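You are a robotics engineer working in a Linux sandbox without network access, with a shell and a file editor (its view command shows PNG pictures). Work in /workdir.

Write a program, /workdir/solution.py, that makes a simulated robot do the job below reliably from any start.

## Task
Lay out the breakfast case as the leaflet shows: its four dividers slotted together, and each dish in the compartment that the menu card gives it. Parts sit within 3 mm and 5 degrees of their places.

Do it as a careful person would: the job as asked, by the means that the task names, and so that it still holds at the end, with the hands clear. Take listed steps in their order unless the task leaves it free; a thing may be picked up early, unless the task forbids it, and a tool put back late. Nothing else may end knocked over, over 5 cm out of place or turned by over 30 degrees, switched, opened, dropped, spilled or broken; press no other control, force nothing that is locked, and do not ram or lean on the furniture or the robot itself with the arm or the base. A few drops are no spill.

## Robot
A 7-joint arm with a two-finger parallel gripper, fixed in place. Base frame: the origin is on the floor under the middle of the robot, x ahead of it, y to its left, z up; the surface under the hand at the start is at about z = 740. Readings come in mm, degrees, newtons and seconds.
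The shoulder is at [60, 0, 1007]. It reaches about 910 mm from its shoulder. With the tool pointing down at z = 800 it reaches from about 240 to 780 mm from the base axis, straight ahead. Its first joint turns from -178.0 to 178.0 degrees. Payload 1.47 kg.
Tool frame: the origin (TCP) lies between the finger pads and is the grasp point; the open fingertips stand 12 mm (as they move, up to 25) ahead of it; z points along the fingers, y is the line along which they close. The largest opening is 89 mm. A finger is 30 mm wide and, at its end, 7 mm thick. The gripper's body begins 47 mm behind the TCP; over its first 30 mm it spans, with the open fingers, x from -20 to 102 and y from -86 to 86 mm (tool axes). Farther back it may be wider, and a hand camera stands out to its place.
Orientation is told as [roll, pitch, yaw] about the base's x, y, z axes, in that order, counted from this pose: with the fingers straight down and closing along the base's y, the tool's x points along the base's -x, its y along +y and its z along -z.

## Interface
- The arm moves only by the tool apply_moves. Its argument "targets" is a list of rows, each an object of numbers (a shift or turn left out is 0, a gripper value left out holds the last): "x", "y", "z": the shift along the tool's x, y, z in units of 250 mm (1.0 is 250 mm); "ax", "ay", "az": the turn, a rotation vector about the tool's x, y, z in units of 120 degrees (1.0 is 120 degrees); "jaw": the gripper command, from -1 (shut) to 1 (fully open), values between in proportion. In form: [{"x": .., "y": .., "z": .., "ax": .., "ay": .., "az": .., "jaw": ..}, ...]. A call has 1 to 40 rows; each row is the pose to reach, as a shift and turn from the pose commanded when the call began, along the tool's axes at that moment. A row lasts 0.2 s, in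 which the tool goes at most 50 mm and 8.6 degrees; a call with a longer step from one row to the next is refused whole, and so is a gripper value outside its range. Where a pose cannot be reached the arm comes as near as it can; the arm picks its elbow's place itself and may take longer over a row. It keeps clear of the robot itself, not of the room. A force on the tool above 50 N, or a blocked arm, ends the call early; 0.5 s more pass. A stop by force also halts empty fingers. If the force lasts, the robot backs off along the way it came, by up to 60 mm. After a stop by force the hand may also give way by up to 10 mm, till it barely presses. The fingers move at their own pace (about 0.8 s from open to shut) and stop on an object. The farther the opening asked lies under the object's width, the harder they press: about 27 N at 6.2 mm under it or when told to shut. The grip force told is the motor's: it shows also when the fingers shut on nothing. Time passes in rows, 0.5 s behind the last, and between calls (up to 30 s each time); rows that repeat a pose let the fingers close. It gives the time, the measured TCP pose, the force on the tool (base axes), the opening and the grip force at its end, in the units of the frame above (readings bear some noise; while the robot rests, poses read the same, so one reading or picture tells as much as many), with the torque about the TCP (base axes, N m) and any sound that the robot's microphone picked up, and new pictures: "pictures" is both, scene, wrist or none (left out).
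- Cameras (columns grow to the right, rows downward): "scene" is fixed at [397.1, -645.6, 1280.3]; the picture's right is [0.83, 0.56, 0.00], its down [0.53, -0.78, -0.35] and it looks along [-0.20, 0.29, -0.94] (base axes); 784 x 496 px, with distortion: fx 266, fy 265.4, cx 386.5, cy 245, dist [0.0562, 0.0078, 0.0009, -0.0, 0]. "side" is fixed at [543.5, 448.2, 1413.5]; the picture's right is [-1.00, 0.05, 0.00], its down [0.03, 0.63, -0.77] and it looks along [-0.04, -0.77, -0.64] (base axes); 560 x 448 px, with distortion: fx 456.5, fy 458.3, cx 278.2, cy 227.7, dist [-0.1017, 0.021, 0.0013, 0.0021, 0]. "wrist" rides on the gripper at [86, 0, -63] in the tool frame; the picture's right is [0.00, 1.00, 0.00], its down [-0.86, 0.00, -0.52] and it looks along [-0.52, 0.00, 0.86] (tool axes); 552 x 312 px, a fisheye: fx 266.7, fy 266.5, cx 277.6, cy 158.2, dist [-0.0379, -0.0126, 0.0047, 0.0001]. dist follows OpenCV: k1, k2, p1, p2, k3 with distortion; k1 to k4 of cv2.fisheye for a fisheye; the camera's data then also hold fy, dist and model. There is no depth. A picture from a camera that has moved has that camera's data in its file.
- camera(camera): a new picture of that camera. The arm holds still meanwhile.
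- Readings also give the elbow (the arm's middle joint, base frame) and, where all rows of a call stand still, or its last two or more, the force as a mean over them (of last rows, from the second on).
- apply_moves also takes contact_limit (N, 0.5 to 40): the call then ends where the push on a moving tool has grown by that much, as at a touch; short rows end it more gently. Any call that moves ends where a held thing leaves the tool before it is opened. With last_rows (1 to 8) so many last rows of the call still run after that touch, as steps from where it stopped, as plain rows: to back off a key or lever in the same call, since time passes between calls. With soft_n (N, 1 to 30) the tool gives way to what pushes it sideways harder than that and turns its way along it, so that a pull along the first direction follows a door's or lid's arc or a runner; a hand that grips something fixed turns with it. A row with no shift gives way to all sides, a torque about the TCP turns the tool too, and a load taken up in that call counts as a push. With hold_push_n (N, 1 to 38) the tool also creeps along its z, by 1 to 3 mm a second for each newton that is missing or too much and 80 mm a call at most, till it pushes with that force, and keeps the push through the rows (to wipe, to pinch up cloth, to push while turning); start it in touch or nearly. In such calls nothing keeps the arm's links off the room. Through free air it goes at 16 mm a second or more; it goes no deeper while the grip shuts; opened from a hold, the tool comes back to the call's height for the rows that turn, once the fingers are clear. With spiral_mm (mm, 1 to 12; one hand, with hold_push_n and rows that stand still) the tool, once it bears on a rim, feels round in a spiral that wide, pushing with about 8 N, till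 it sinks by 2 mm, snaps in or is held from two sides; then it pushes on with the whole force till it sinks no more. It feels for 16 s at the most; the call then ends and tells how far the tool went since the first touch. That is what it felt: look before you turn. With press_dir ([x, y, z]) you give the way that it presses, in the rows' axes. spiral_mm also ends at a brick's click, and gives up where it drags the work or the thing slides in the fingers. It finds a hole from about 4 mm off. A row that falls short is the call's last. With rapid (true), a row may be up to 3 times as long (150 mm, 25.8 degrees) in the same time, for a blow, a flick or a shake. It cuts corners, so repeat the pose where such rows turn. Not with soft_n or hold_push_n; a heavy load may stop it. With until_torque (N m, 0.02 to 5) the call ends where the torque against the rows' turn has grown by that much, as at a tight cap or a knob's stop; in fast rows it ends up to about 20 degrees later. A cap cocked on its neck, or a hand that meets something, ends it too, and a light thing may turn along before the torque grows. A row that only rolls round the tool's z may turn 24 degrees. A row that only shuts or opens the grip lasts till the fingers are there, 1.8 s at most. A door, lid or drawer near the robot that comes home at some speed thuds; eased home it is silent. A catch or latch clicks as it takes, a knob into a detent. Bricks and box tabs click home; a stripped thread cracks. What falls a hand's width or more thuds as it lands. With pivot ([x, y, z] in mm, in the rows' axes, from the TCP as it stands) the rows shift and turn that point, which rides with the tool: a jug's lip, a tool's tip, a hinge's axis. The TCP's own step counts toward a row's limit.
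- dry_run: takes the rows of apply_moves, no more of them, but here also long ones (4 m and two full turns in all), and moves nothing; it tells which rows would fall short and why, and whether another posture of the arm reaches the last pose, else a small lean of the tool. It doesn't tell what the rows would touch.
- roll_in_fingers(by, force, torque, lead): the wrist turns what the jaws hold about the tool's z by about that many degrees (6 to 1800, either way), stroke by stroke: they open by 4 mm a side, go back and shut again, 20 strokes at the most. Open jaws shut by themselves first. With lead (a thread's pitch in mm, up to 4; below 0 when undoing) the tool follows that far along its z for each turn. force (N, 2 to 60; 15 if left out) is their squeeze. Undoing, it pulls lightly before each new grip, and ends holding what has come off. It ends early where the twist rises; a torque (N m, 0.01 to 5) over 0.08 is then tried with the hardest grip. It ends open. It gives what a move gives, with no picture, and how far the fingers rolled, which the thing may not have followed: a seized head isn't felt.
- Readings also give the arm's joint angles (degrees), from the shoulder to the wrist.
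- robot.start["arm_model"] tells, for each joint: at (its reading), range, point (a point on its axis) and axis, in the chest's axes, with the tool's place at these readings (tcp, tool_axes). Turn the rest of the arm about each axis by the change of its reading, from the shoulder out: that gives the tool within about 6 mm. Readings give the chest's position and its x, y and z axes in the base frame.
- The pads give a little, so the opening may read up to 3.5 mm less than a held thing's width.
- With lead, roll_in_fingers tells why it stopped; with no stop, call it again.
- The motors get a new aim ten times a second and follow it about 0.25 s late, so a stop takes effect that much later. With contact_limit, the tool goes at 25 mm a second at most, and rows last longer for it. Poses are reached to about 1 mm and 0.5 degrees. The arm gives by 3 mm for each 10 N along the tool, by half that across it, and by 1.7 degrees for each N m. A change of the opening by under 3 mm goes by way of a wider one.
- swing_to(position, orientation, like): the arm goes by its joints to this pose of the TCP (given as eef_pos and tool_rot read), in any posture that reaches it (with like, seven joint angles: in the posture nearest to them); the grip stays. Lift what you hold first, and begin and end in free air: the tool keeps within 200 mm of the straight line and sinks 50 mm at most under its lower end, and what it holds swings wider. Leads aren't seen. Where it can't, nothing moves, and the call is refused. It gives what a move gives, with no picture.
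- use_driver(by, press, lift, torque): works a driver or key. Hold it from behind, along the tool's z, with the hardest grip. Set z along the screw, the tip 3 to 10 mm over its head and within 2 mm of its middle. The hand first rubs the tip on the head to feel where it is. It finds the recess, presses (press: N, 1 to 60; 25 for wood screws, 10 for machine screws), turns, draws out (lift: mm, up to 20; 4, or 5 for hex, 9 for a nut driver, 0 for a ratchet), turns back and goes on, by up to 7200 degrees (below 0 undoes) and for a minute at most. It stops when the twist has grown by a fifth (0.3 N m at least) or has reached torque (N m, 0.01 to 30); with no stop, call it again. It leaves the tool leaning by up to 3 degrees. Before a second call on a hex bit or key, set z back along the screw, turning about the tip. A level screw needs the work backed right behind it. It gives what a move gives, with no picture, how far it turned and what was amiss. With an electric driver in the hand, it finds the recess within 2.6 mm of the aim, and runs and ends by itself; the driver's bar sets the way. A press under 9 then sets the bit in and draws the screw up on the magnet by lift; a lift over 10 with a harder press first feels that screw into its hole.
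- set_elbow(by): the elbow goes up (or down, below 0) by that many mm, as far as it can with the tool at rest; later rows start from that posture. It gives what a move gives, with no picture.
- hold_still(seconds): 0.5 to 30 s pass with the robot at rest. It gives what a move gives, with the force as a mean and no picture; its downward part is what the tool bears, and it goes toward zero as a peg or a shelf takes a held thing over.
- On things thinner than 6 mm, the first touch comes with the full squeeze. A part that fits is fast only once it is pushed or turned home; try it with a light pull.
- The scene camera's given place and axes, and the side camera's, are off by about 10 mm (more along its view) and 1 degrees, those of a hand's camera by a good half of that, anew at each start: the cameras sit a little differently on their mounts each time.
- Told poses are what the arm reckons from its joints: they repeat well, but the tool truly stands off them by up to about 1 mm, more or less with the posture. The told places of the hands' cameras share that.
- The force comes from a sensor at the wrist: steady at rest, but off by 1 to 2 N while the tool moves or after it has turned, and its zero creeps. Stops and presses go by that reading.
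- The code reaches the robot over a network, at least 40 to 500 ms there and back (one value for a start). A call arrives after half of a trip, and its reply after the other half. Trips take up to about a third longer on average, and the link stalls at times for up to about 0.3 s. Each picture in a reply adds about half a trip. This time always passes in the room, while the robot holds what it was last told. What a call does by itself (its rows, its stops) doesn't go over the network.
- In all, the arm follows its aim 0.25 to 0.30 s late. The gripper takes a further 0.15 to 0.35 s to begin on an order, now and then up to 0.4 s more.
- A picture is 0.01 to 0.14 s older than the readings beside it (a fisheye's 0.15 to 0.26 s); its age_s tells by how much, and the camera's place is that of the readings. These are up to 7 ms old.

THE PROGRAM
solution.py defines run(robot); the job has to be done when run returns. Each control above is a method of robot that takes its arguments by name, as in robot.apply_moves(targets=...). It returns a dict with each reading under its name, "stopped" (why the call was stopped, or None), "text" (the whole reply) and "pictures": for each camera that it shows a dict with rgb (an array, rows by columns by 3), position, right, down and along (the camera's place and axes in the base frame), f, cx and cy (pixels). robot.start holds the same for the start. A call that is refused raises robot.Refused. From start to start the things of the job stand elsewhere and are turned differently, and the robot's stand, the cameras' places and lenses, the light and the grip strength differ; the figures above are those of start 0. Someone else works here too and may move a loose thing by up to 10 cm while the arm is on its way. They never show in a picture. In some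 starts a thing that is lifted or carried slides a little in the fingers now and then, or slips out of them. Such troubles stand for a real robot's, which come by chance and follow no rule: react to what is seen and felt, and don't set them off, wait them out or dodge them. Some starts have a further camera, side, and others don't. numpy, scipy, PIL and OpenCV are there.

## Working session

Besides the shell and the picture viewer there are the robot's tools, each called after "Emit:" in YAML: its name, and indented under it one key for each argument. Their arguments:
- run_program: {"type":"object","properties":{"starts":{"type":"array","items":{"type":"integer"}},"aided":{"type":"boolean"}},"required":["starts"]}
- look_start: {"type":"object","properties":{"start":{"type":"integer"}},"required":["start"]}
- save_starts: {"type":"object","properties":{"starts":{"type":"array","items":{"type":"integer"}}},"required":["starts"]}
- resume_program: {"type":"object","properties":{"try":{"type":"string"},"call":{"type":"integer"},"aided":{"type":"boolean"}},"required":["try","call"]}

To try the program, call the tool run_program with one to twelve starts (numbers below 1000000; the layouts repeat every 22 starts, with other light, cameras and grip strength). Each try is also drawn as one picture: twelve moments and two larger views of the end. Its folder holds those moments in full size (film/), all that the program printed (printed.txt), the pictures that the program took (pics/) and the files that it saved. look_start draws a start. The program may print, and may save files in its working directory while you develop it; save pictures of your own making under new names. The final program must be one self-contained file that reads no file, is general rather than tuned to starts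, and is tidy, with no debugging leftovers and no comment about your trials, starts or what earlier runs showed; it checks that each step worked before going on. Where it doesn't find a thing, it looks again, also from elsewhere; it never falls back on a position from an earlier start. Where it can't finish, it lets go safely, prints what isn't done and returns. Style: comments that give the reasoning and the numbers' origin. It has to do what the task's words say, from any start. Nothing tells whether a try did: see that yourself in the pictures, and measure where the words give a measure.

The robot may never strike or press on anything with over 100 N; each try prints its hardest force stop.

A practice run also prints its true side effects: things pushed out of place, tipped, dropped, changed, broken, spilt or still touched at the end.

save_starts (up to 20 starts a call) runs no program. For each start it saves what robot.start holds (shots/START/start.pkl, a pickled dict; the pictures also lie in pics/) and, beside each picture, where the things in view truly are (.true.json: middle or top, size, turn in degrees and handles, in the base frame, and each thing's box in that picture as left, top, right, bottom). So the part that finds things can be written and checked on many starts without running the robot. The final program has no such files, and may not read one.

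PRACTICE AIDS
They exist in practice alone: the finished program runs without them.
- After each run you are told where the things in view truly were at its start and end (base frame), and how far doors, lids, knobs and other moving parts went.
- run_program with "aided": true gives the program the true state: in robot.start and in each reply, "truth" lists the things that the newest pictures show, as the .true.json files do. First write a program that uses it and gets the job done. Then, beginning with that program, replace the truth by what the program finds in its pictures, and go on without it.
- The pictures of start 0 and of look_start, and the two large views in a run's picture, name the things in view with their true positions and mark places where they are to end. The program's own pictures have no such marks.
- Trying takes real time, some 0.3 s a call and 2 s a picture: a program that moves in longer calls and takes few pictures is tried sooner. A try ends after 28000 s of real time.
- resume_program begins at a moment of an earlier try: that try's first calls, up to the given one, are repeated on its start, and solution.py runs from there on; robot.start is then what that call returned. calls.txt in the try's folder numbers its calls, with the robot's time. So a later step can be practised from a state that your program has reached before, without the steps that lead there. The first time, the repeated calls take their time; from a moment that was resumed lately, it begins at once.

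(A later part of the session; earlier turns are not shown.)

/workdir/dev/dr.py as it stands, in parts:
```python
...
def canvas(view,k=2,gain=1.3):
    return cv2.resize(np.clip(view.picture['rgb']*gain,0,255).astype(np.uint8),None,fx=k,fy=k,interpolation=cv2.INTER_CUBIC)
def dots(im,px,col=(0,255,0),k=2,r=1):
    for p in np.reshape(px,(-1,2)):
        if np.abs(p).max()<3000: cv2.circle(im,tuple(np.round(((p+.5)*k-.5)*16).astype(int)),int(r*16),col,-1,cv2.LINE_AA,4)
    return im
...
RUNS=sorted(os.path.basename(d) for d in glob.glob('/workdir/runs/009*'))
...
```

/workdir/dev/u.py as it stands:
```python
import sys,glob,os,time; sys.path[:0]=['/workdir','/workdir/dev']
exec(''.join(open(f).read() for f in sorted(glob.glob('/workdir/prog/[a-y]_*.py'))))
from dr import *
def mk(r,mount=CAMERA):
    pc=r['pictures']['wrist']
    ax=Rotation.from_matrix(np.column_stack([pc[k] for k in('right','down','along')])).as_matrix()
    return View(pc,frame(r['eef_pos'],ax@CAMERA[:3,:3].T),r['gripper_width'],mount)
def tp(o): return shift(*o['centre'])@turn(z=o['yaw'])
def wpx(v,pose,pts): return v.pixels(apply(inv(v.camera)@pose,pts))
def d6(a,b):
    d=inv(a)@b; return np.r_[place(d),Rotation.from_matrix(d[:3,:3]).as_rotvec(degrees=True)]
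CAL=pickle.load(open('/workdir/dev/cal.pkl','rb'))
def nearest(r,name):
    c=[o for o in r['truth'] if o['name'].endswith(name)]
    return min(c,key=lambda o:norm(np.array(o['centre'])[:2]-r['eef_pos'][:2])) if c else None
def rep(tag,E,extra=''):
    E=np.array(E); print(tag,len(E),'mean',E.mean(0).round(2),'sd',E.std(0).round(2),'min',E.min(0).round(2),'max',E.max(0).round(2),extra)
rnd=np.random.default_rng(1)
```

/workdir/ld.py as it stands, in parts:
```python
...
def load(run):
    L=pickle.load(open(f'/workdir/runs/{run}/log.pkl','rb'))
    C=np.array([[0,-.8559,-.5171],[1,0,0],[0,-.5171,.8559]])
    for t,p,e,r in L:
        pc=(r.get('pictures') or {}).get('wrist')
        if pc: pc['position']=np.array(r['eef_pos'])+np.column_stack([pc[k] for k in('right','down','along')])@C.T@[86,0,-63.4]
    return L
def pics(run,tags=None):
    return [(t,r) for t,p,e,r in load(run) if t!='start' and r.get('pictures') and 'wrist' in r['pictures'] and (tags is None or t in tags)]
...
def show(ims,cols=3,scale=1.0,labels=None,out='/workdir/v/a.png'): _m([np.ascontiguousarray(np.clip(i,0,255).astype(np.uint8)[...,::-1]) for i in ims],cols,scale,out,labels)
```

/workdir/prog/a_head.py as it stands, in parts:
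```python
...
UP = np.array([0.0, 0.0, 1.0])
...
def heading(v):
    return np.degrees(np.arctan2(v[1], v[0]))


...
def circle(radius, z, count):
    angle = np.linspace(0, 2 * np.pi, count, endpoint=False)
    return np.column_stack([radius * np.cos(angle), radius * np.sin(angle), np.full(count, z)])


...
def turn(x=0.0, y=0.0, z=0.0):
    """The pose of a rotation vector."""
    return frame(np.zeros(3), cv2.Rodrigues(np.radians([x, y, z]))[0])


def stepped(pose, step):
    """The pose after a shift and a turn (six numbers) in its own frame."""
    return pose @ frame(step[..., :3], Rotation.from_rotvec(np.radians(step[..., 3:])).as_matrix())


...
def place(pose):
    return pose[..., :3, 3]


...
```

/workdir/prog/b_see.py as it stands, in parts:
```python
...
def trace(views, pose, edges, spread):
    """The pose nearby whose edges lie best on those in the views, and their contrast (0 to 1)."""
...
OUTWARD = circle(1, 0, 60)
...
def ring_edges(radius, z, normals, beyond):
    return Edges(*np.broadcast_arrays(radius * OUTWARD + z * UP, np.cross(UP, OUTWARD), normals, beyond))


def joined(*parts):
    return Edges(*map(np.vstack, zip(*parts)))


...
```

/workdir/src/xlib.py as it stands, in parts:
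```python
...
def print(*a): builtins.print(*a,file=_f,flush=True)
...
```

```bash
cd /workdir; grep -v 'find' runs/010_start18/out.txt | sed 's/  */ /g' | cut -c1-170
```

```text
take_stock #0 cpu0 [ -85. 496. 1010. 95. 0. -0.]
survey #0 cpu0 [ -85. 496. 1010. 95. 0. -0.]
calibrate #15 cpu2 [ 20. 520. 1050. 0. 0. 55.]
 mount [-0.7 -1.96 4.95 -0.1 -1.15 -0.7 ] black lac err [0.3 0.5 0. ] 0.3 tilt 0
lay_divider red #27 cpu12 [-35. 698. 865. 100. -0. -0.]
take_divider red #27 cpu12 [-35. 698. 865. 100. -0. -0.]
 trace #30 [656. -59. 761.] [ 1. 1.8 0. 0. 0. -0.8] q0.74 long red err [0.5 0.9 0. ] -0.3 tilt 0
 #32 t76 [630.2, -73.2, 785.1] F [0.2, 0.0, 0.0] M [0.0, 0.03, -0.01] w 26.0 
slot_in red #34 cpu12 [ -7. 575. 809. -36. 0. 10.]
 fit #37 [ 596. -386. 755.] [ 0.4 -0.2 0. 0. 0. -0.2] q0.85 black lac err [0.8 0.3 0. ] 0.1 tilt 0
 trace #37 [ 599. -430. 816.] [ 0.2 0.3 0. -0. -0. 0.1] q0.53 long red err [1. 0.3 0. ] 0.3 tilt 0
 #39 t92 [598.6, -430.0, 785.0] F [-0.1, -0.3, 0.6] M [0.08, -0.06, -0.01] w 6.0 stopped in row 19: the force on the tool changed b 
press_home #40 cpu13 [-39. 689. 785. -84. -0. 10.]
 #44 t101 [619.7, -409.5, 798.0] F [0.3, 0.3, 0.8] M [-0.04, 0.01, 0.02] w 0.0 stopped in row 12: the force on the tool changed b 
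 -> -0.5
lay_divider red #44 cpu13 [-36. 693. 798. -81. 0. -0.]
take_divider red #44 cpu13 [-36. 693. 798. -81. 0. -0.]
 trace #48 [ 681. -105. 761.] [ 2.2 1.3 0. 0. 0. -1. ] q0.72 long red err [0.4 0.7 0. ] -0.1 tilt 0
 #50 t111 [655.2, -118.8, 785.4] F [-0.2, 0.0, -0.1] M [0.0, -0.01, 0.01] w 26.0 
slot_in red #52 cpu13 [-11. 607. 809. -40. 0. 10.]
 fit #55 [ 596. -386. 755.] [0.4 0.2 0. 0. 0. 0. ] q0.85 black lac err [1.2 0.5 0. ] 0.1 tilt 0
 trace #55 [ 551. -384. 816.] [ 0.1 0.2 -0. 0. -0. -0. ] q0.50 long red err [0.7 1. 0.2] -0.1 tilt 0
 #57 t126 [551.5, -383.8, 785.4] F [-0.4, -0.1, 0.6] M [0.08, -0.05, -0.03] w 6.0 stopped in row 19: the force on the tool changed b 
press_home #58 cpu13 [-38. 623. 785. -83. -0. 10.]
 #62 t135 [572.6, -363.3, 797.7] F [0.0, -0.1, 0.7] M [0.01, -0.01, -0.01] w 0.0 stopped in row 12: the force on the tool changed b 
 -> -0.8
lay_divider black #62 cpu13 [-35. 628. 798. -80. 0. -0.]
take_divider black #62 cpu13 [-35. 628. 798. -80. 0. -0.]
 trace #66 [ 706. -150. 761.] [-1.1 0.6 0. 0. 0. -1.2] q0.77 short bla err [-0.1 0.2 0. ] -0.4 tilt 0
 #68 t145 [691.8, -157.4, 784.8] F [0.0, -0.1, 0.0] M [0.02, 0.0, 0.0] w 26.0 
slot_in black #70 cpu13 [-14. 651. 809. -43. 0. 10.]
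 fit #73 [ 596. -385. 755.] [-0.6 -0.5 0. 0. 0. 0.1] q0.64 black lac err [ 0.6 -0. 0. ] 0.2 tilt 0
 trace #73 [ 549. -391. 816.] [-0. -0.1 -0. -0. -0. 0. ] q0.72 short bla err [0.1 0. 0. ] 0.1 tilt 0
 #75 t160 [559.2, -399.5, 785.0] F [0.3, -0.2, 0.6] M [0.02, 0.04, 0.0] w 6.0 stopped in row 19: the force on the tool changed b 
press_home #76 cpu13 [-39. 639. 785. 6. 0. 10.]
 #80 t169 [570.7, -411.4, 797.8] F [0.2, -0.1, 0.7] M [-0.01, 0.01, 0.01] w 0.0 stopped in row 12: the force on the tool changed b 
 -> -0.7
lay_divider black #80 cpu13 [-39. 655. 798. 6. 0. -0.]
take_divider black #80 cpu13 [-39. 655. 798. 6. 0. -0.]
 trace #83 [ 758. -181. 761.] [ 2.7 -0.5 0. 0. 0. -2.4] q0.62 short bla err [-30.3 0.2 0. ] -0.3 tilt 0
 trace #85 [ 731. -195. 761.] [-0.2 -0.5 0. 0. 0. 0.8] q0.74 short bla err [0.1 0.3 0. ] -0.5 tilt 0
 trace #87 [ 729. -197. 761.] [-1. -1.2 0. 0. 0. 0.6] q0.76 short bla err [2.3 0.5 0. ] -0.6 tilt 0
 #89 t184 [715.5, -204.1, 785.4] F [0.2, -0.1, 0.1] M [0.02, 0.02, 0.01] w 26.0 
slot_in black #91 cpu14 [-17. 686. 809. -46. 0. 10.]
 fit #94 [ 595. -385. 755.] [ 0.2 -0.2 0. 0. 0. -0.2] q0.70 black lac err [ 0.8 -0.2 0. ] 0.1 tilt 0
 trace #94 [ 600. -339. 816.] [ 0.1 -0.1 0. -0. -0. -0. ] q0.72 short bla err [ 2. -0. 0.2] 0.3 tilt 0
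 #96 t198 [609.2, -348.4, 798.3] F [-0.6, 0.5, 0.5] M [0.01, 0.04, 0.0] w 6.0 stopped in row 13: the force on the tool changed b 
 #98 t203 [609.4, -349.7, 798.6] F [-0.4, 0.5, 0.9] M [0.0, 0.03, 0.0] w 6.0 stopped in row 12: the force on the tool changed b 
 #100 t207 [610.5, -348.1, 798.5] F [-0.4, 0.1, 0.5] M [0.02, 0.02, 0.01] w 6.0 stopped in row 12: the force on the tool changed b 
 #102 t212 [609.1, -347.5, 797.4] F [-0.9, 0.7, 0.3] M [0.02, 0.02, 0.01] w 6.0 stopped in row 13: the force on the tool changed b 
 #104 t216 [611.4, -350.2, 799.4] F [-0.3, 0.2, 1.1] M [-0.06, -0.07, 0.0] w 6.0 stopped in row 12: the force on the tool changed b 
press_home #105 cpu14 [-32. 652. 799. 13. 0. 10.]
 #109 t224 [621.4, -360.2, 814.0] F [0.1, 0.4, 1.0] M [0.0, 0.03, 0.01] w 0.0 stopped in row 4: the force on the tool changed by 
 -> 15.5
 TROUBLE in lay_divider it does not sit on the case's floor
lay_dish green #110 cpu14 [-33. 666. 814. 12. 0. -0.]
take_dish green #110 cpu14 [-33. 666. 814. 12. 0. -0.]
 trace #115 [ 296. -653. 762.] [0.7 0.5 0. 0. 0. 0. ] q0.74 green dis err [-0. -0.5 0.5] tilt 0
 #117 t237 [295.4, -652.1, 792.8] F [0.0, -0.3, 0.1] M [0.03, 0.0, 0.0] w 70.5 
 trace #118 [ 296. -653. 762.] [0.6 0.6 0. 0. 0. 0. ] q0.74 green dis err [-0.5 -0.1 0.5] tilt 0
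set_down green #119 cpu15 [-70. 693. 793. 2. 0. 10.]
 #120 t242 [295.9, -651.9, 865.3] F [0.3, -0.1, 0.0] M [0.02, 0.03, 0.0] w 0.0 stopped in row 4: the held thing left the tool; th 
 TROUBLE in set_down it slipped out
 TROUBLE in lay_dish it slipped out
lay_dish orange #121 cpu15 [-70. 693. 865. 2. -0. 10.]
take_dish orange #121 cpu15 [-70. 693. 865. 2. -0. 10.]
 trace #124 [ 580. -634. 762.] [ 0. -0.8 0. 0. 0. 0. ] q0.79 orange di err [-0.9 0.6 0.5] tilt 0
 #126 t252 [576.1, -629.5, 794.1] F [0.0, 0.2, 0.3] M [-0.01, 0.01, 0.0] w 69.9 
 trace #127 [ 580. -635. 762.] [0.6 0.6 0. 0. 0. 0. ] q0.82 orange di err [-1.4 0.4 0.5] tilt 0
set_down orange #128 cpu15 [-51. 814. 795. -3. 0. 30.]
 fit #131 [ 594. -385. 755.] [ 0.5 -0.7 0. 0. 0. 0.3] q0.59 black lac err [ 1.3 -0.9 0. ] 0.3 tilt 0
 trace #131 [ 643. -433. 829.] [-1.2 0. -2.7 0. 2.1 0. ] q0.80 orange di err [ 0.6 1. -3.4] tilt 0
 #134 t267 [635.6, -426.7, 807.2] F [-0.2, 0.2, 0.2] M [0.02, -0.01, -0.01] w 51.2 stopped in row 13: the force on the tool changed b 
 fit #137 [ 594. -385. 755.] [-0.1 -0.1 0. 0. 0. -0. ] q0.56 black lac err [ 1.2 -1. 0. ] 0.3 tilt 0
 trace #137 [ 644. -433. 770.] [0.7 0.5 0. 0. 0. 0. ] q0.87 orange di err [-1.3 0.3 0.5] tilt 0
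 TROUBLE in lay_dish it is off its place
lay_dish purple #138 cpu16 [-37. 716. 852. -1. 0. 30.]
take_dish purple #138 cpu16 [-37. 716. 852. -1. 0. 30.]
 trace #142 [ 240. -543. 762.] [ 0.7 -0.3 0. 0. 0. 0. ] q0.73 purple di err [-0.2 0. 0.5] tilt 0
 #144 t282 [239.0, -541.4, 793.7] F [0.0, -0.1, 0.1] M [0.02, 0.01, 0.0] w 69.9 
 trace #145 [ 240. -542. 762.] [-0.6 -0.9 0. 0. 0. 0. ] q0.73 purple di err [-0.3 0.6 0.5] tilt 0
set_down purple #146 cpu16 [-72. 571. 793. 0. 0. 10.]
 fit #149 [ 595. -386. 755.] [ 0. 0.7 0. 0. 0. -0.2] q0.47 black lac err [ 1.2 -0.3 0. ] 0.2 tilt 0
 trace #149 [ 692. -380. 833.] [ 0.2 0.3 -2. -0. 1.3 -0. ] q0.76 purple di err [ 0.4 0.1 -1.4] tilt 0
 #152 t300 [690.8, -381.0, 801.9] F [-0.3, 0.0, 0.5] M [0.03, -0.02, 0.0] w 51.5 stopped in row 15: the force on the tool changed b 
 fit #155 [ 595. -386. 755.] [ 0.1 0.1 0. 0. 0. -0.1] q0.46 black lac err [ 1.3 -0.3 0. ] 0.1 tilt 0
 trace #155 [ 695. -382. 770.] [ 2.4 -0.2 0. 0. 0. 0. ] q0.79 purple di err [ 1.8 -0.6 0.5] tilt 0
lay_dish pink #155 cpu16 [-31. 737. 847. -37. 0. 10.]
take_dish pink #155 cpu16 [-31. 737. 847. -37. 0. 10.]
 trace #159 [ 434. -495. 762.] [ 0.6 -0.2 0. 0. 0. 0. ] q0.72 pink dish err [-0.6 0. 0.5] tilt 0
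 #161 t313 [434.5, -494.5, 793.3] F [0.0, 0.0, 0.0] M [0.01, 0.01, 0.01] w 69.9 
 trace #162 [ 434. -495. 762.] [ 0.1 -0.2 0. 0. 0. 0. ] q0.74 pink dish err [-1. 0.1 0.5] tilt 0
set_down pink #163 cpu17 [-53. 621. 793. 1. 0. -0.]
 fit #166 [ 595. -385. 755.] [-1. -0.3 0. 0. 0. 0.1] q0.39 black lac err [ 0.3 -0.6 0. ] 0.2 tilt 0
 trace #166 [ 544. -437. 833.] [ 0.2 0.3 -0.8 -0. 0.7 0. ] q0.82 pink dish err [-0.1 0.6 -0.7] tilt 0
 #169 t327 [545.0, -435.8, 801.8] F [0.1, -0.1, 0.1] M [0.02, 0.02, 0.0] w 51.5 stopped in row 15: the force on the tool changed b 
 fit #172 [ 595. -385. 755.] [ 0.1 -0.1 0. 0. 0. -0.1] q0.43 black lac err [ 0.4 -0.6 0. ] 0.1 tilt 0
 trace #172 [ 544. -435. 770.] [-0.7 0.5 0. 0. 0. 0. ] q0.76 pink dish err [-0.9 1. 0.5] tilt 0
lay_dish blue #172 cpu17 [-42. 652. 847. 0. 0. -0.]
take_dish blue #172 cpu17 [-42. 652. 847. 0. 0. -0.]
 trace #176 [ 489. -242. 762.] [0.5 0. 0. 0. 0. 0. ] q0.74 blue dish err [-0.5 0.2 0.5] tilt 0
 #178 t340 [489.1, -241.3, 793.6] F [-0.1, -0.1, 0.2] M [0.01, -0.01, -0.01] w 70.5 
 trace #179 [ 489. -242. 762.] [ 1.1 -0.4 0. 0. 0. 0. ] q0.74 blue dish err [-1.2 0.4 0.5] tilt 0
set_down blue #180 cpu17 [-29. 493. 793. 1. 0. -0.]
 #181 t346 [489.7, -241.8, 865.3] F [0.0, 0.0, -0.1] M [0.0, 0.0, -0.01] w 0.0 stopped in row 4: the held thing left the tool; th 
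 TROUBLE in set_down it slipped out
 TROUBLE in lay_dish it slipped out
lay_dish yellow #182 cpu17 [-29. 493. 865. 1. 0. -0.]
take_dish yellow #182 cpu17 [-29. 493. 865. 1. 0. -0.]
 trace #185 [ 387. -710. 762.] [-0.5 -1.1 0. 0. 0. 0. ] q0.73 yellow di err [-0.3 -0.6 0.5] tilt 0
 #187 t357 [385.5, -706.8, 795.6] F [0.1, 0.0, 0.5] M [0.02, 0.01, -0.01] w 69.7 
 trace #188 [ 386. -709. 762.] [0.2 0.6 0. 0. 0. 0. ] q0.73 yellow di err [-0.5 -0.4 0.5] tilt 0
set_down yellow #189 cpu18 [-65. 778. 795. 1. 0. 20.]
 fit #192 [ 595. -385. 755.] [0.4 0. 0. 0. 0. 0.1] q0.59 black lac err [ 0.9 -0.6 0. ] 0.2 tilt 0
 trace #192 [ 645. -333. 830.] [ 0.7 0.1 -2.7 0. 1.9 0. ] q0.80 yellow di err [ 0.9 0.6 -1.7] tilt 0
 #195 t373 [643.1, -332.2, 804.3] F [0.1, 0.1, 0.5] M [-0.03, 0.04, 0.0] w 51.5 stopped in row 15: the force on the tool changed b 
 fit #198 [ 595. -385. 755.] [-0.2 0.3 0. 0. 0. -0. ] q0.55 black lac err [ 0.6 -0.3 0. ] 0.2 tilt 0
 trace #198 [ 648. -334. 770.] [ 2. -0.2 0. 0. 0. 0. ] q0.82 yellow di err [ 1.8 -1.3 0.5] tilt 0
lay_dish teal #198 cpu18 [-30. 671. 849. 0. 0. 20.]
take_dish teal #198 cpu18 [-30. 671. 849. 0. 0. 20.]
 trace #202 [ 404. -332. 762.] [-0.4 -0.4 0. 0. 0. 0. ] q0.73 teal dish err [-0.4 -0.4 0.5] tilt 0
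 #204 t386 [403.5, -332.7, 793.2] F [-0.1, -0.1, 0.0] M [0.01, -0.02, 0.0] w 70.5 
 trace #205 [ 403. -332. 762.] [-0.4 -0.7 0. 0. 0. 0. ] q0.72 teal dish err [-0.7 -0. 0.5] tilt 0
set_down teal #206 cpu18 [-44. 478. 793. -2. 0. -0.]
 fit #209 [ 596. -385. 755.] [-0.5 0.7 0. 0. 0. 0.1] q0.41 black lac err [0.1 0.4 0. ] 0.3 tilt 0
 trace #209 [ 497. -389. 834.] [ 0.9 -0.3 -0.4 0. 0.4 0. ] q0.74 teal dish err [ 0.3 -0.8 -0.3] tilt 1
 #212 t400 [498.9, -391.1, 801.4] F [-0.1, 0.0, 0.1] M [0.02, -0.03, 0.0] w 51.5 stopped in row 14: the force on the tool changed b 
 fit #215 [ 595. -385. 755.] [ 0.4 -1.2 0. 0. 0. 0.4] q0.43 black lac err [ 0.5 -0.8 0. ] 0.7 tilt 0
 trace #215 [ 501. -393. 770.] [ 1.5 -1.8 0. 0. 0. 0. ] q0.74 teal dish err [ 2.1 -1.6 0.5] tilt 0
 TROUBLE in lay_dish it is off its place
lay_dish white #216 cpu19 [-42. 588. 846. 0. 0. -0.]
take_dish white #216 cpu19 [-42. 588. 846. 0. 0. -0.]
 trace #220 [ 404. -579. 762.] [ 1.1 -0.9 0. 0. 0. 0. ] q0.69 white dis err [-0.5 -0.6 0.5] tilt 0
 #222 t414 [404.7, -578.8, 793.4] F [0.1, 0.0, 0.3] M [-0.01, 0.01, -0.01] w 69.9 
 trace #223 [ 404. -578. 762.] [ 0.7 -1.3 0. 0. 0. 0. ] q0.74 white dis err [-1.2 0. 0.5] tilt 0
set_down white #224 cpu19 [-59. 673. 793. 1. 0. -0.]
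 fit #227 [ 596. -386. 755.] [ 0.2 1.3 0. 0. 0. -0.6] q0.53 black lac err [0.7 0.4 0. ] 0.2 tilt 0
 trace #227 [ 547. -339. 833.] [ 1.3 0.3 -1. -0. 0.6 -0. ] q0.83 white dis err [ 0.5 0. -0.8] tilt 0
 #230 t430 [549.9, -339.1, 801.8] F [0.2, 0.1, 0.1] M [0.01, 0.0, 0.0] w 51.2 stopped in row 14: the force on the tool changed b 
 fit #233 [ 596. -386. 755.] [-0.1 -0.1 0. 0. 0. -0. ] q0.54 black lac err [0.6 0.3 0. ] 0.2 tilt 0
 trace #233 [ 550. -341. 770.] [ 1.9 -1.1 0. 0. 0. 0. ] q0.78 white dis err [ 1.3 -1.7 0.5] tilt 0
lay_dish brown #233 cpu19 [-35. 596. 847. -41. 0. -0.]
take_dish brown #233 cpu19 [-35. 596. 847. -41. 0. -0.]
 trace #237 [ 309. -278. 762.] [0.5 1.1 0. 0. 0. 0. ] q0.70 brown dis err [0.1 0.5 0.5] tilt 0
 #239 t443 [308.8, -278.9, 793.5] F [-0.1, -0.1, -0.2] M [0.02, -0.02, 0.0] w 69.9 
 trace #240 [ 309. -279. 762.] [0.8 0.6 0. 0. 0. 0. ] q0.68 brown dis err [0.1 0.5 0.5] tilt 0
set_down brown #241 cpu19 [-48. 374. 793. -0. 0. -0.]
 fit #244 [ 596. -385. 755.] [-0.6 -0. 0. 0. 0. -0. ] q0.36 black lac err [0.1 0.3 0. ] 0.1 tilt 0
 trace #244 [ 600. -288. 836.] [-1.2 0.1 1.6 -0. -0.5 -0. ] q0.76 brown dis err [-0.3 -0.6 2.1] tilt 0
 #247 t458 [600.2, -287.0, 801.5] F [-0.1, 0.0, 0.2] M [0.01, -0.01, 0.0] w 51.2 stopped in row 14: the force on the tool changed b 
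 fit #250 [ 596. -385. 755.] [ 0.2 -0. 0. 0. 0. -0.1] q0.32 black lac err [0.2 0.3 0. ] 0.1 tilt 0
 trace #250 [ 600. -288. 770.] [0.1 0.8 0. 0. 0. 0. ] q0.76 brown dis err [-0.1 -0.7 0.5] tilt 0
END t 467.3 calls 253 cpu 19.782359996
```

```bash
cd /workdir && cat >> dev/u.py <<'E'
_C={}
def LOG(run):
    if run not in _C: _C.clear(); _C[run]=pickle.load(open(glob.glob(f'/workdir/runs/{run}/log.pkl')[0],'rb'))
    return _C[run]
def RD(run,n): return [r for k,_,_,r in LOG(run)['log'] if k==n][0]
def V(run,n): return mk(RD(run,n),LOG(run)['mount'])
def PN(run): return [k for k,_,_,r in LOG(run)['log'] if r.get('pictures')]
E
cat > dev/sh.py <<'E'
from u import *
ims=[];lab=[]
for a in sys.argv[2:]:
    run,ns=a.split(':')
    for n in ns.split(','):
        n=int(n); n=PN(run)[n] if n<0 else n
        ims.append(RD(run,n)['pictures']['wrist']['rgb']*1.2); lab.append(f'{run} {n}')
show(ims,3,float(sys.argv[1]),lab)
E
python3 dev/sh.py 1 010_start18:83,85,87,94,137,155,215,250,-1; grep -E 'TROUBLE|->|REFUSED|mount|OUTOF' runs/010_start4/out.txt; grep -A12 'take_divider black' runs/010_start4/out.txt | tail -12| sed 's/  */ /g' | cut -c1-150; ls -la --time-style=full-iso runs/010_start4/out.txt runs/010_start18/out.txt; du -sh runs/010_start4; df -h /workdir | tail -1
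```

```text
  mount [-4.95  3.42 -9.36  0.15  0.45  0.56] black lac err [-0.4 -0.5  0. ] -0.4 tilt 0
  -> -0.4
  -> -0.2
  -> -0.3
  -> -0.2
  TROUBLE in lay_dish it is off its place
  TROUBLE in lay_dish it is off its place
  TROUBLE in lay_dish it is off its place
 find #85 [729. 442. 761.] q0.93 short bla err [-1.3 -0. 0. ] 0.4 tilt 0
 trace #85 [729. 440. 761.] [ 1.9 -0.2 0. 0. 0. -0.7] q0.79 short bla err [ 0.6 -0.2 0. ] -0.3 tilt 0
 #87 t187 [728.5, 418.6, 789.1] F [-0.6, -0.6, 2.6] M [-0.02, 0.05, 0.0] w 30.8 
slot_in black #89 cpu14 [ 32. 789. 811. -74. 16. 20.]
 fit #92 [633. 109. 755.] [ 0.1 0.2 0. 0. 0. -0. ] q0.90 black lac err [-0.2 -0.9 0. ] -0.4 tilt 0
 trace #92 [602. 144. 816.] [-0. -0.1 0. 0. -0. 0. ] q0.73 short bla err [ 0.3 -0.3 -1. ] -0.3 tilt 1
 #94 t203 [611.5, 144.7, 790.5] F [0.7, 0.2, 0.2] M [-0.03, 0.05, -0.01] w 5.9 stopped in row 18: the force on the tool changed b 
press_home #95 cpu14 [ 15. 570. 790. 13. -0. 20.]
 #99 t213 [632.5, 145.1, 798.3] F [-0.2, -0.2, 0.5] M [0.02, -0.01, 0.0] w 0.0 stopped in row 12: the force on the tool changed b 
 -> -0.2
lay_dish green #99 cpu14 [ 14. 590. 798. 13. 0. -0.]
take_dish green #99 cpu14 [ 14. 590. 798. 13. 0. -0.]
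-rw-r--r-- 1 agent agent 17055 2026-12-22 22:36:15.879720818 +0000 runs/010_start18/out.txt
-rw-r--r-- 1 agent agent 16799 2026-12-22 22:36:47.911721988 +0000 runs/010_start4/out.txt
50M	runs/010_start4
/dev/vda        252G  2.7G   79G   4% /
```

View /workdir/v/a.png

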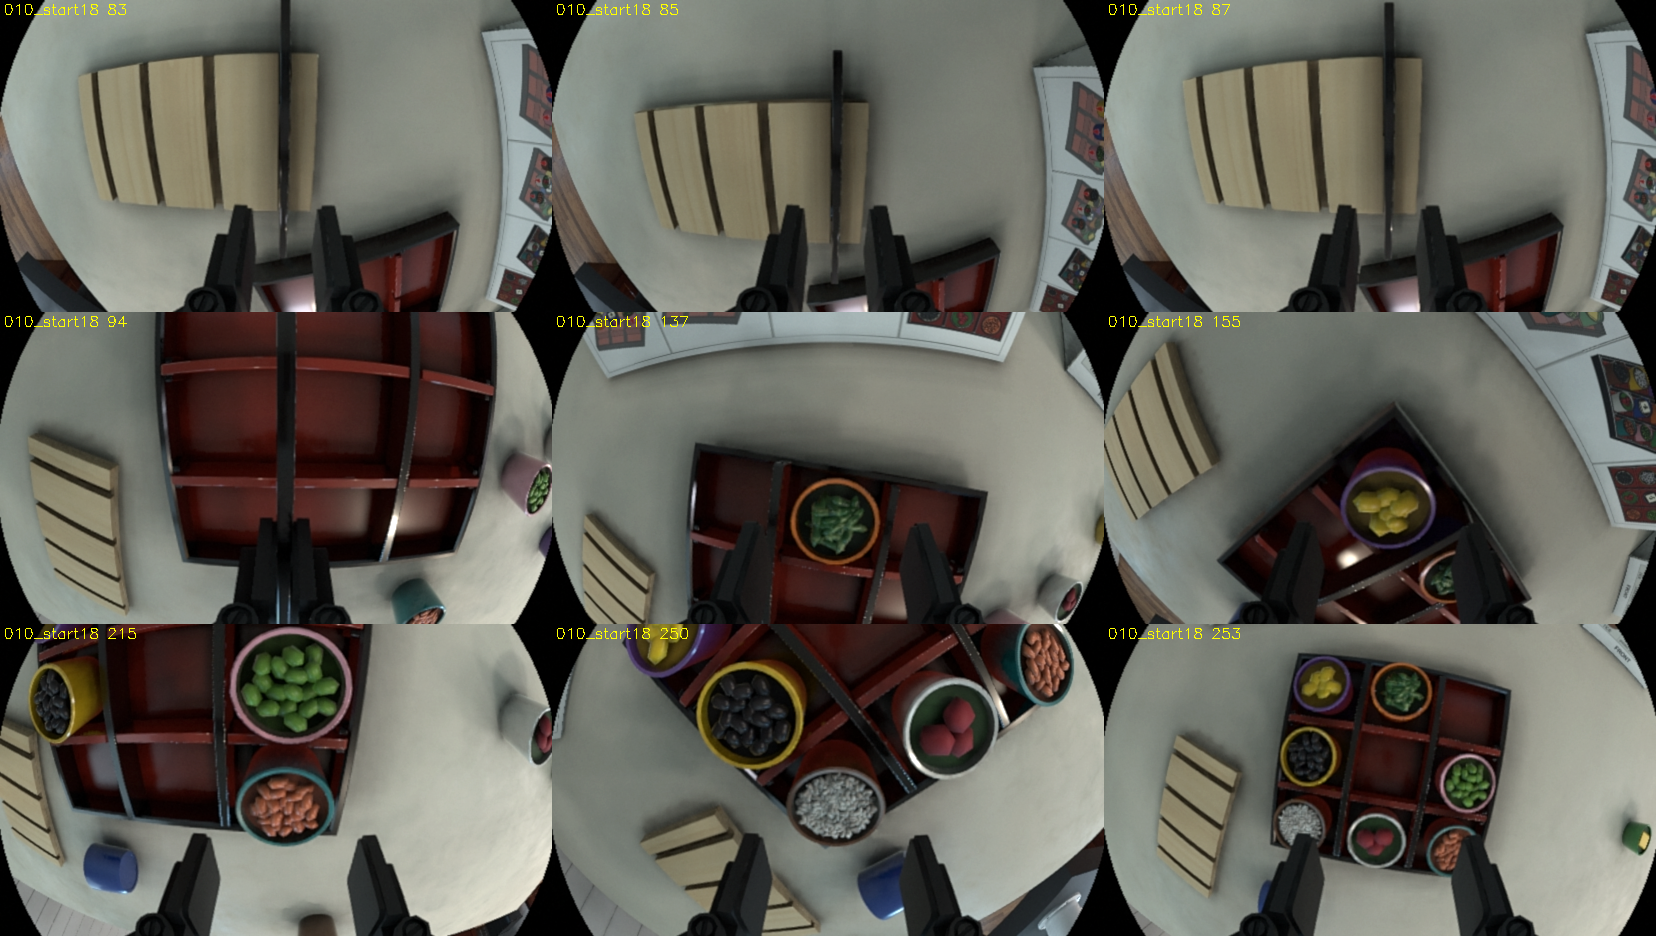

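```bash
cd /workdir && cat > dev/s10.py <<'E'
from u import *
S={}
def add(tag,r,m):
    v=mk(r,m); os_=[o for o in r['truth'] if 'dish' in o['name'] and o['foot_top_z'][0]>745] if tag=='final' else [nearest(r,'dish')]
    v.hsv=v.grey=None
    for o in os_:
        tr=tp(o); tr[2,3]=np.mean(o['foot_top_z']); tr[:3,:3]=turn(z=heading(v.tool[:3,0]))[:3,:3]
        if tag=='final' or norm((place(tr)-place(v.tool))[:2])<25: S.setdefault(tag,[]).append((v,tr))
for R in RUNS:
    for k,(t,r) in enumerate(pics(R,['dishlow','dpregrip','dover','dafter'])):
        if t=='dafter' and k%8<4 or k%3==0: add(t,r,CAL[R][0])
for R in ('010_start4','010_start18'): add('final',RD(R,PN(R)[-1]),LOG(R)['mount'])
for n in (137,155,172,198,215,233,250): add('after2',RD(R,n),LOG(R)['mount'])
for n in (131,149,166,192,209,227,244): add('over2',RD(R,n),LOG(R)['mount'])
foot=lambda r:ring_edges(r,-22.5,OUTWARD-.07*UP,-UP)
ring=lambda r,z:ring_edges(r,z,UP,-UP)
for name,rings,rf in eval(sys.argv[1]):
    print(name)
    for tag,L in S.items():
        ed=joined(*[ring(*a) for a in rings],*([] if 'after' in tag or tag=='final' else [foot(rf)]))
        sp=np.array([1,.5,2.5,0,1,0] if 'over' in tag else [2,2,0,0,0,0])
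        E=np.array([d6(tr,trace([v],stepped(tr,rnd.normal(size=6)*sp*.6),ed,sp)[0])[[0,1,2,4]] for v,tr in L])
        print('  ',tag,len(E),E.mean(0).round(1),E.std(0).round(2),abs(E).max(0).round(1))
E
export OMP_NUM_THREADS=1; python3 dev/s10.py "[('A',[(23.2,22.3),(25.8,22)],21.5),('B',[(23.2,22.8),(25.8,21.2)],22)]"
```

```text
A
   dishlow 32 [-0.5  0.3  0.   0. ] [0.94 0.72 0.   0.  ] [4.1 1.7 0.  0. ]
   dafter 59 [-0.9 -0.7  0.   0. ] [1.41 1.25 0.   0.  ] [5.2 3.  0.  0. ]
   dover 30 [ 0.1 -0.1  1.7 -0.2] [0.62 0.39 0.69 0.62] [1.3 0.8 2.9 2.1]
   dpregrip 27 [-1.8  0.   0.   0. ] [0.93 0.59 0.   0.  ] [3.6 1.  0.  0. ]
   final 16 [-0.7  0.   0.   0. ] [0.41 0.89 0.   0.  ] [1.4 2.9 0.  0. ]
   after2 7 [-0.7 -0.3  0.   0. ] [0.44 0.4  0.   0.  ] [1.2 0.9 0.  0. ]
   over2 7 [-0.2 -0.1  1.1 -0.9] [0.45 0.46 0.92 0.67] [1.1 0.8 2.1 1.7]
B
   dishlow 32 [-0.7  0.3  0.   0. ] [0.89 0.67 0.   0.  ] [4.6 1.5 0.  0. ]
   dafter 59 [-0.6 -0.7  0.   0. ] [1.2  1.17 0.   0.  ] [4.3 3.  0.  0. ]
   dover 30 [-0.4 -0.1  1.4 -0. ] [0.77 0.41 1.21 0.56] [1.5 0.8 4.3 1.3]
   dpregrip 27 [-1.9  0.1  0.   0. ] [1.02 0.68 0.   0.  ] [4.1 1.2 0.  0. ]
   final 16 [-0.5  0.   0.   0. ] [0.7  0.89 0.   0.  ] [1.7 2.8 0.  0. ]
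   after2 7 [-0.8 -0.3  0.   0. ] [0.61 0.37 0.   0.  ] [1.5 0.9 0.  0. ]
   over2 7 [-0.9 -0.1  0.1 -0.3] [0.43 0.58 0.5  0.63] [1.6 0.9 1.  1.2]
```

```bash
cd /workdir && cat >> dev/s10.py <<'E'
ims=[];lab=[]
ed=joined(ring(23.2,22.8),ring(25.8,22.3))
for tag in ('dafter','final','dishlow'):
  for v,tr in S[tag]:
    p=trace([v],tr,ed,[2,2,0,0,0,0])[0]; e=d6(tr,p)[:2]
    if norm(e)>2.2:
        im=canvas(v,3,1.5); dots(im,wpx(v,p,circle(25.8,22.3,30)),k=3); dots(im,wpx(v,tr,circle(25.8,22.3,30)),(255,255,255),k=3); c=wpx(v,tr,UP[None]*22)[0]*3
        ims.append(cv2.getRectSubPix(im,(330,330),(float(c[0]),float(c[1])))); lab.append(tag+str(e.round(1)))
show(ims[:15],5,1,lab)
E
python3 dev/s10.py "[]"
```

```text
(no output)
```

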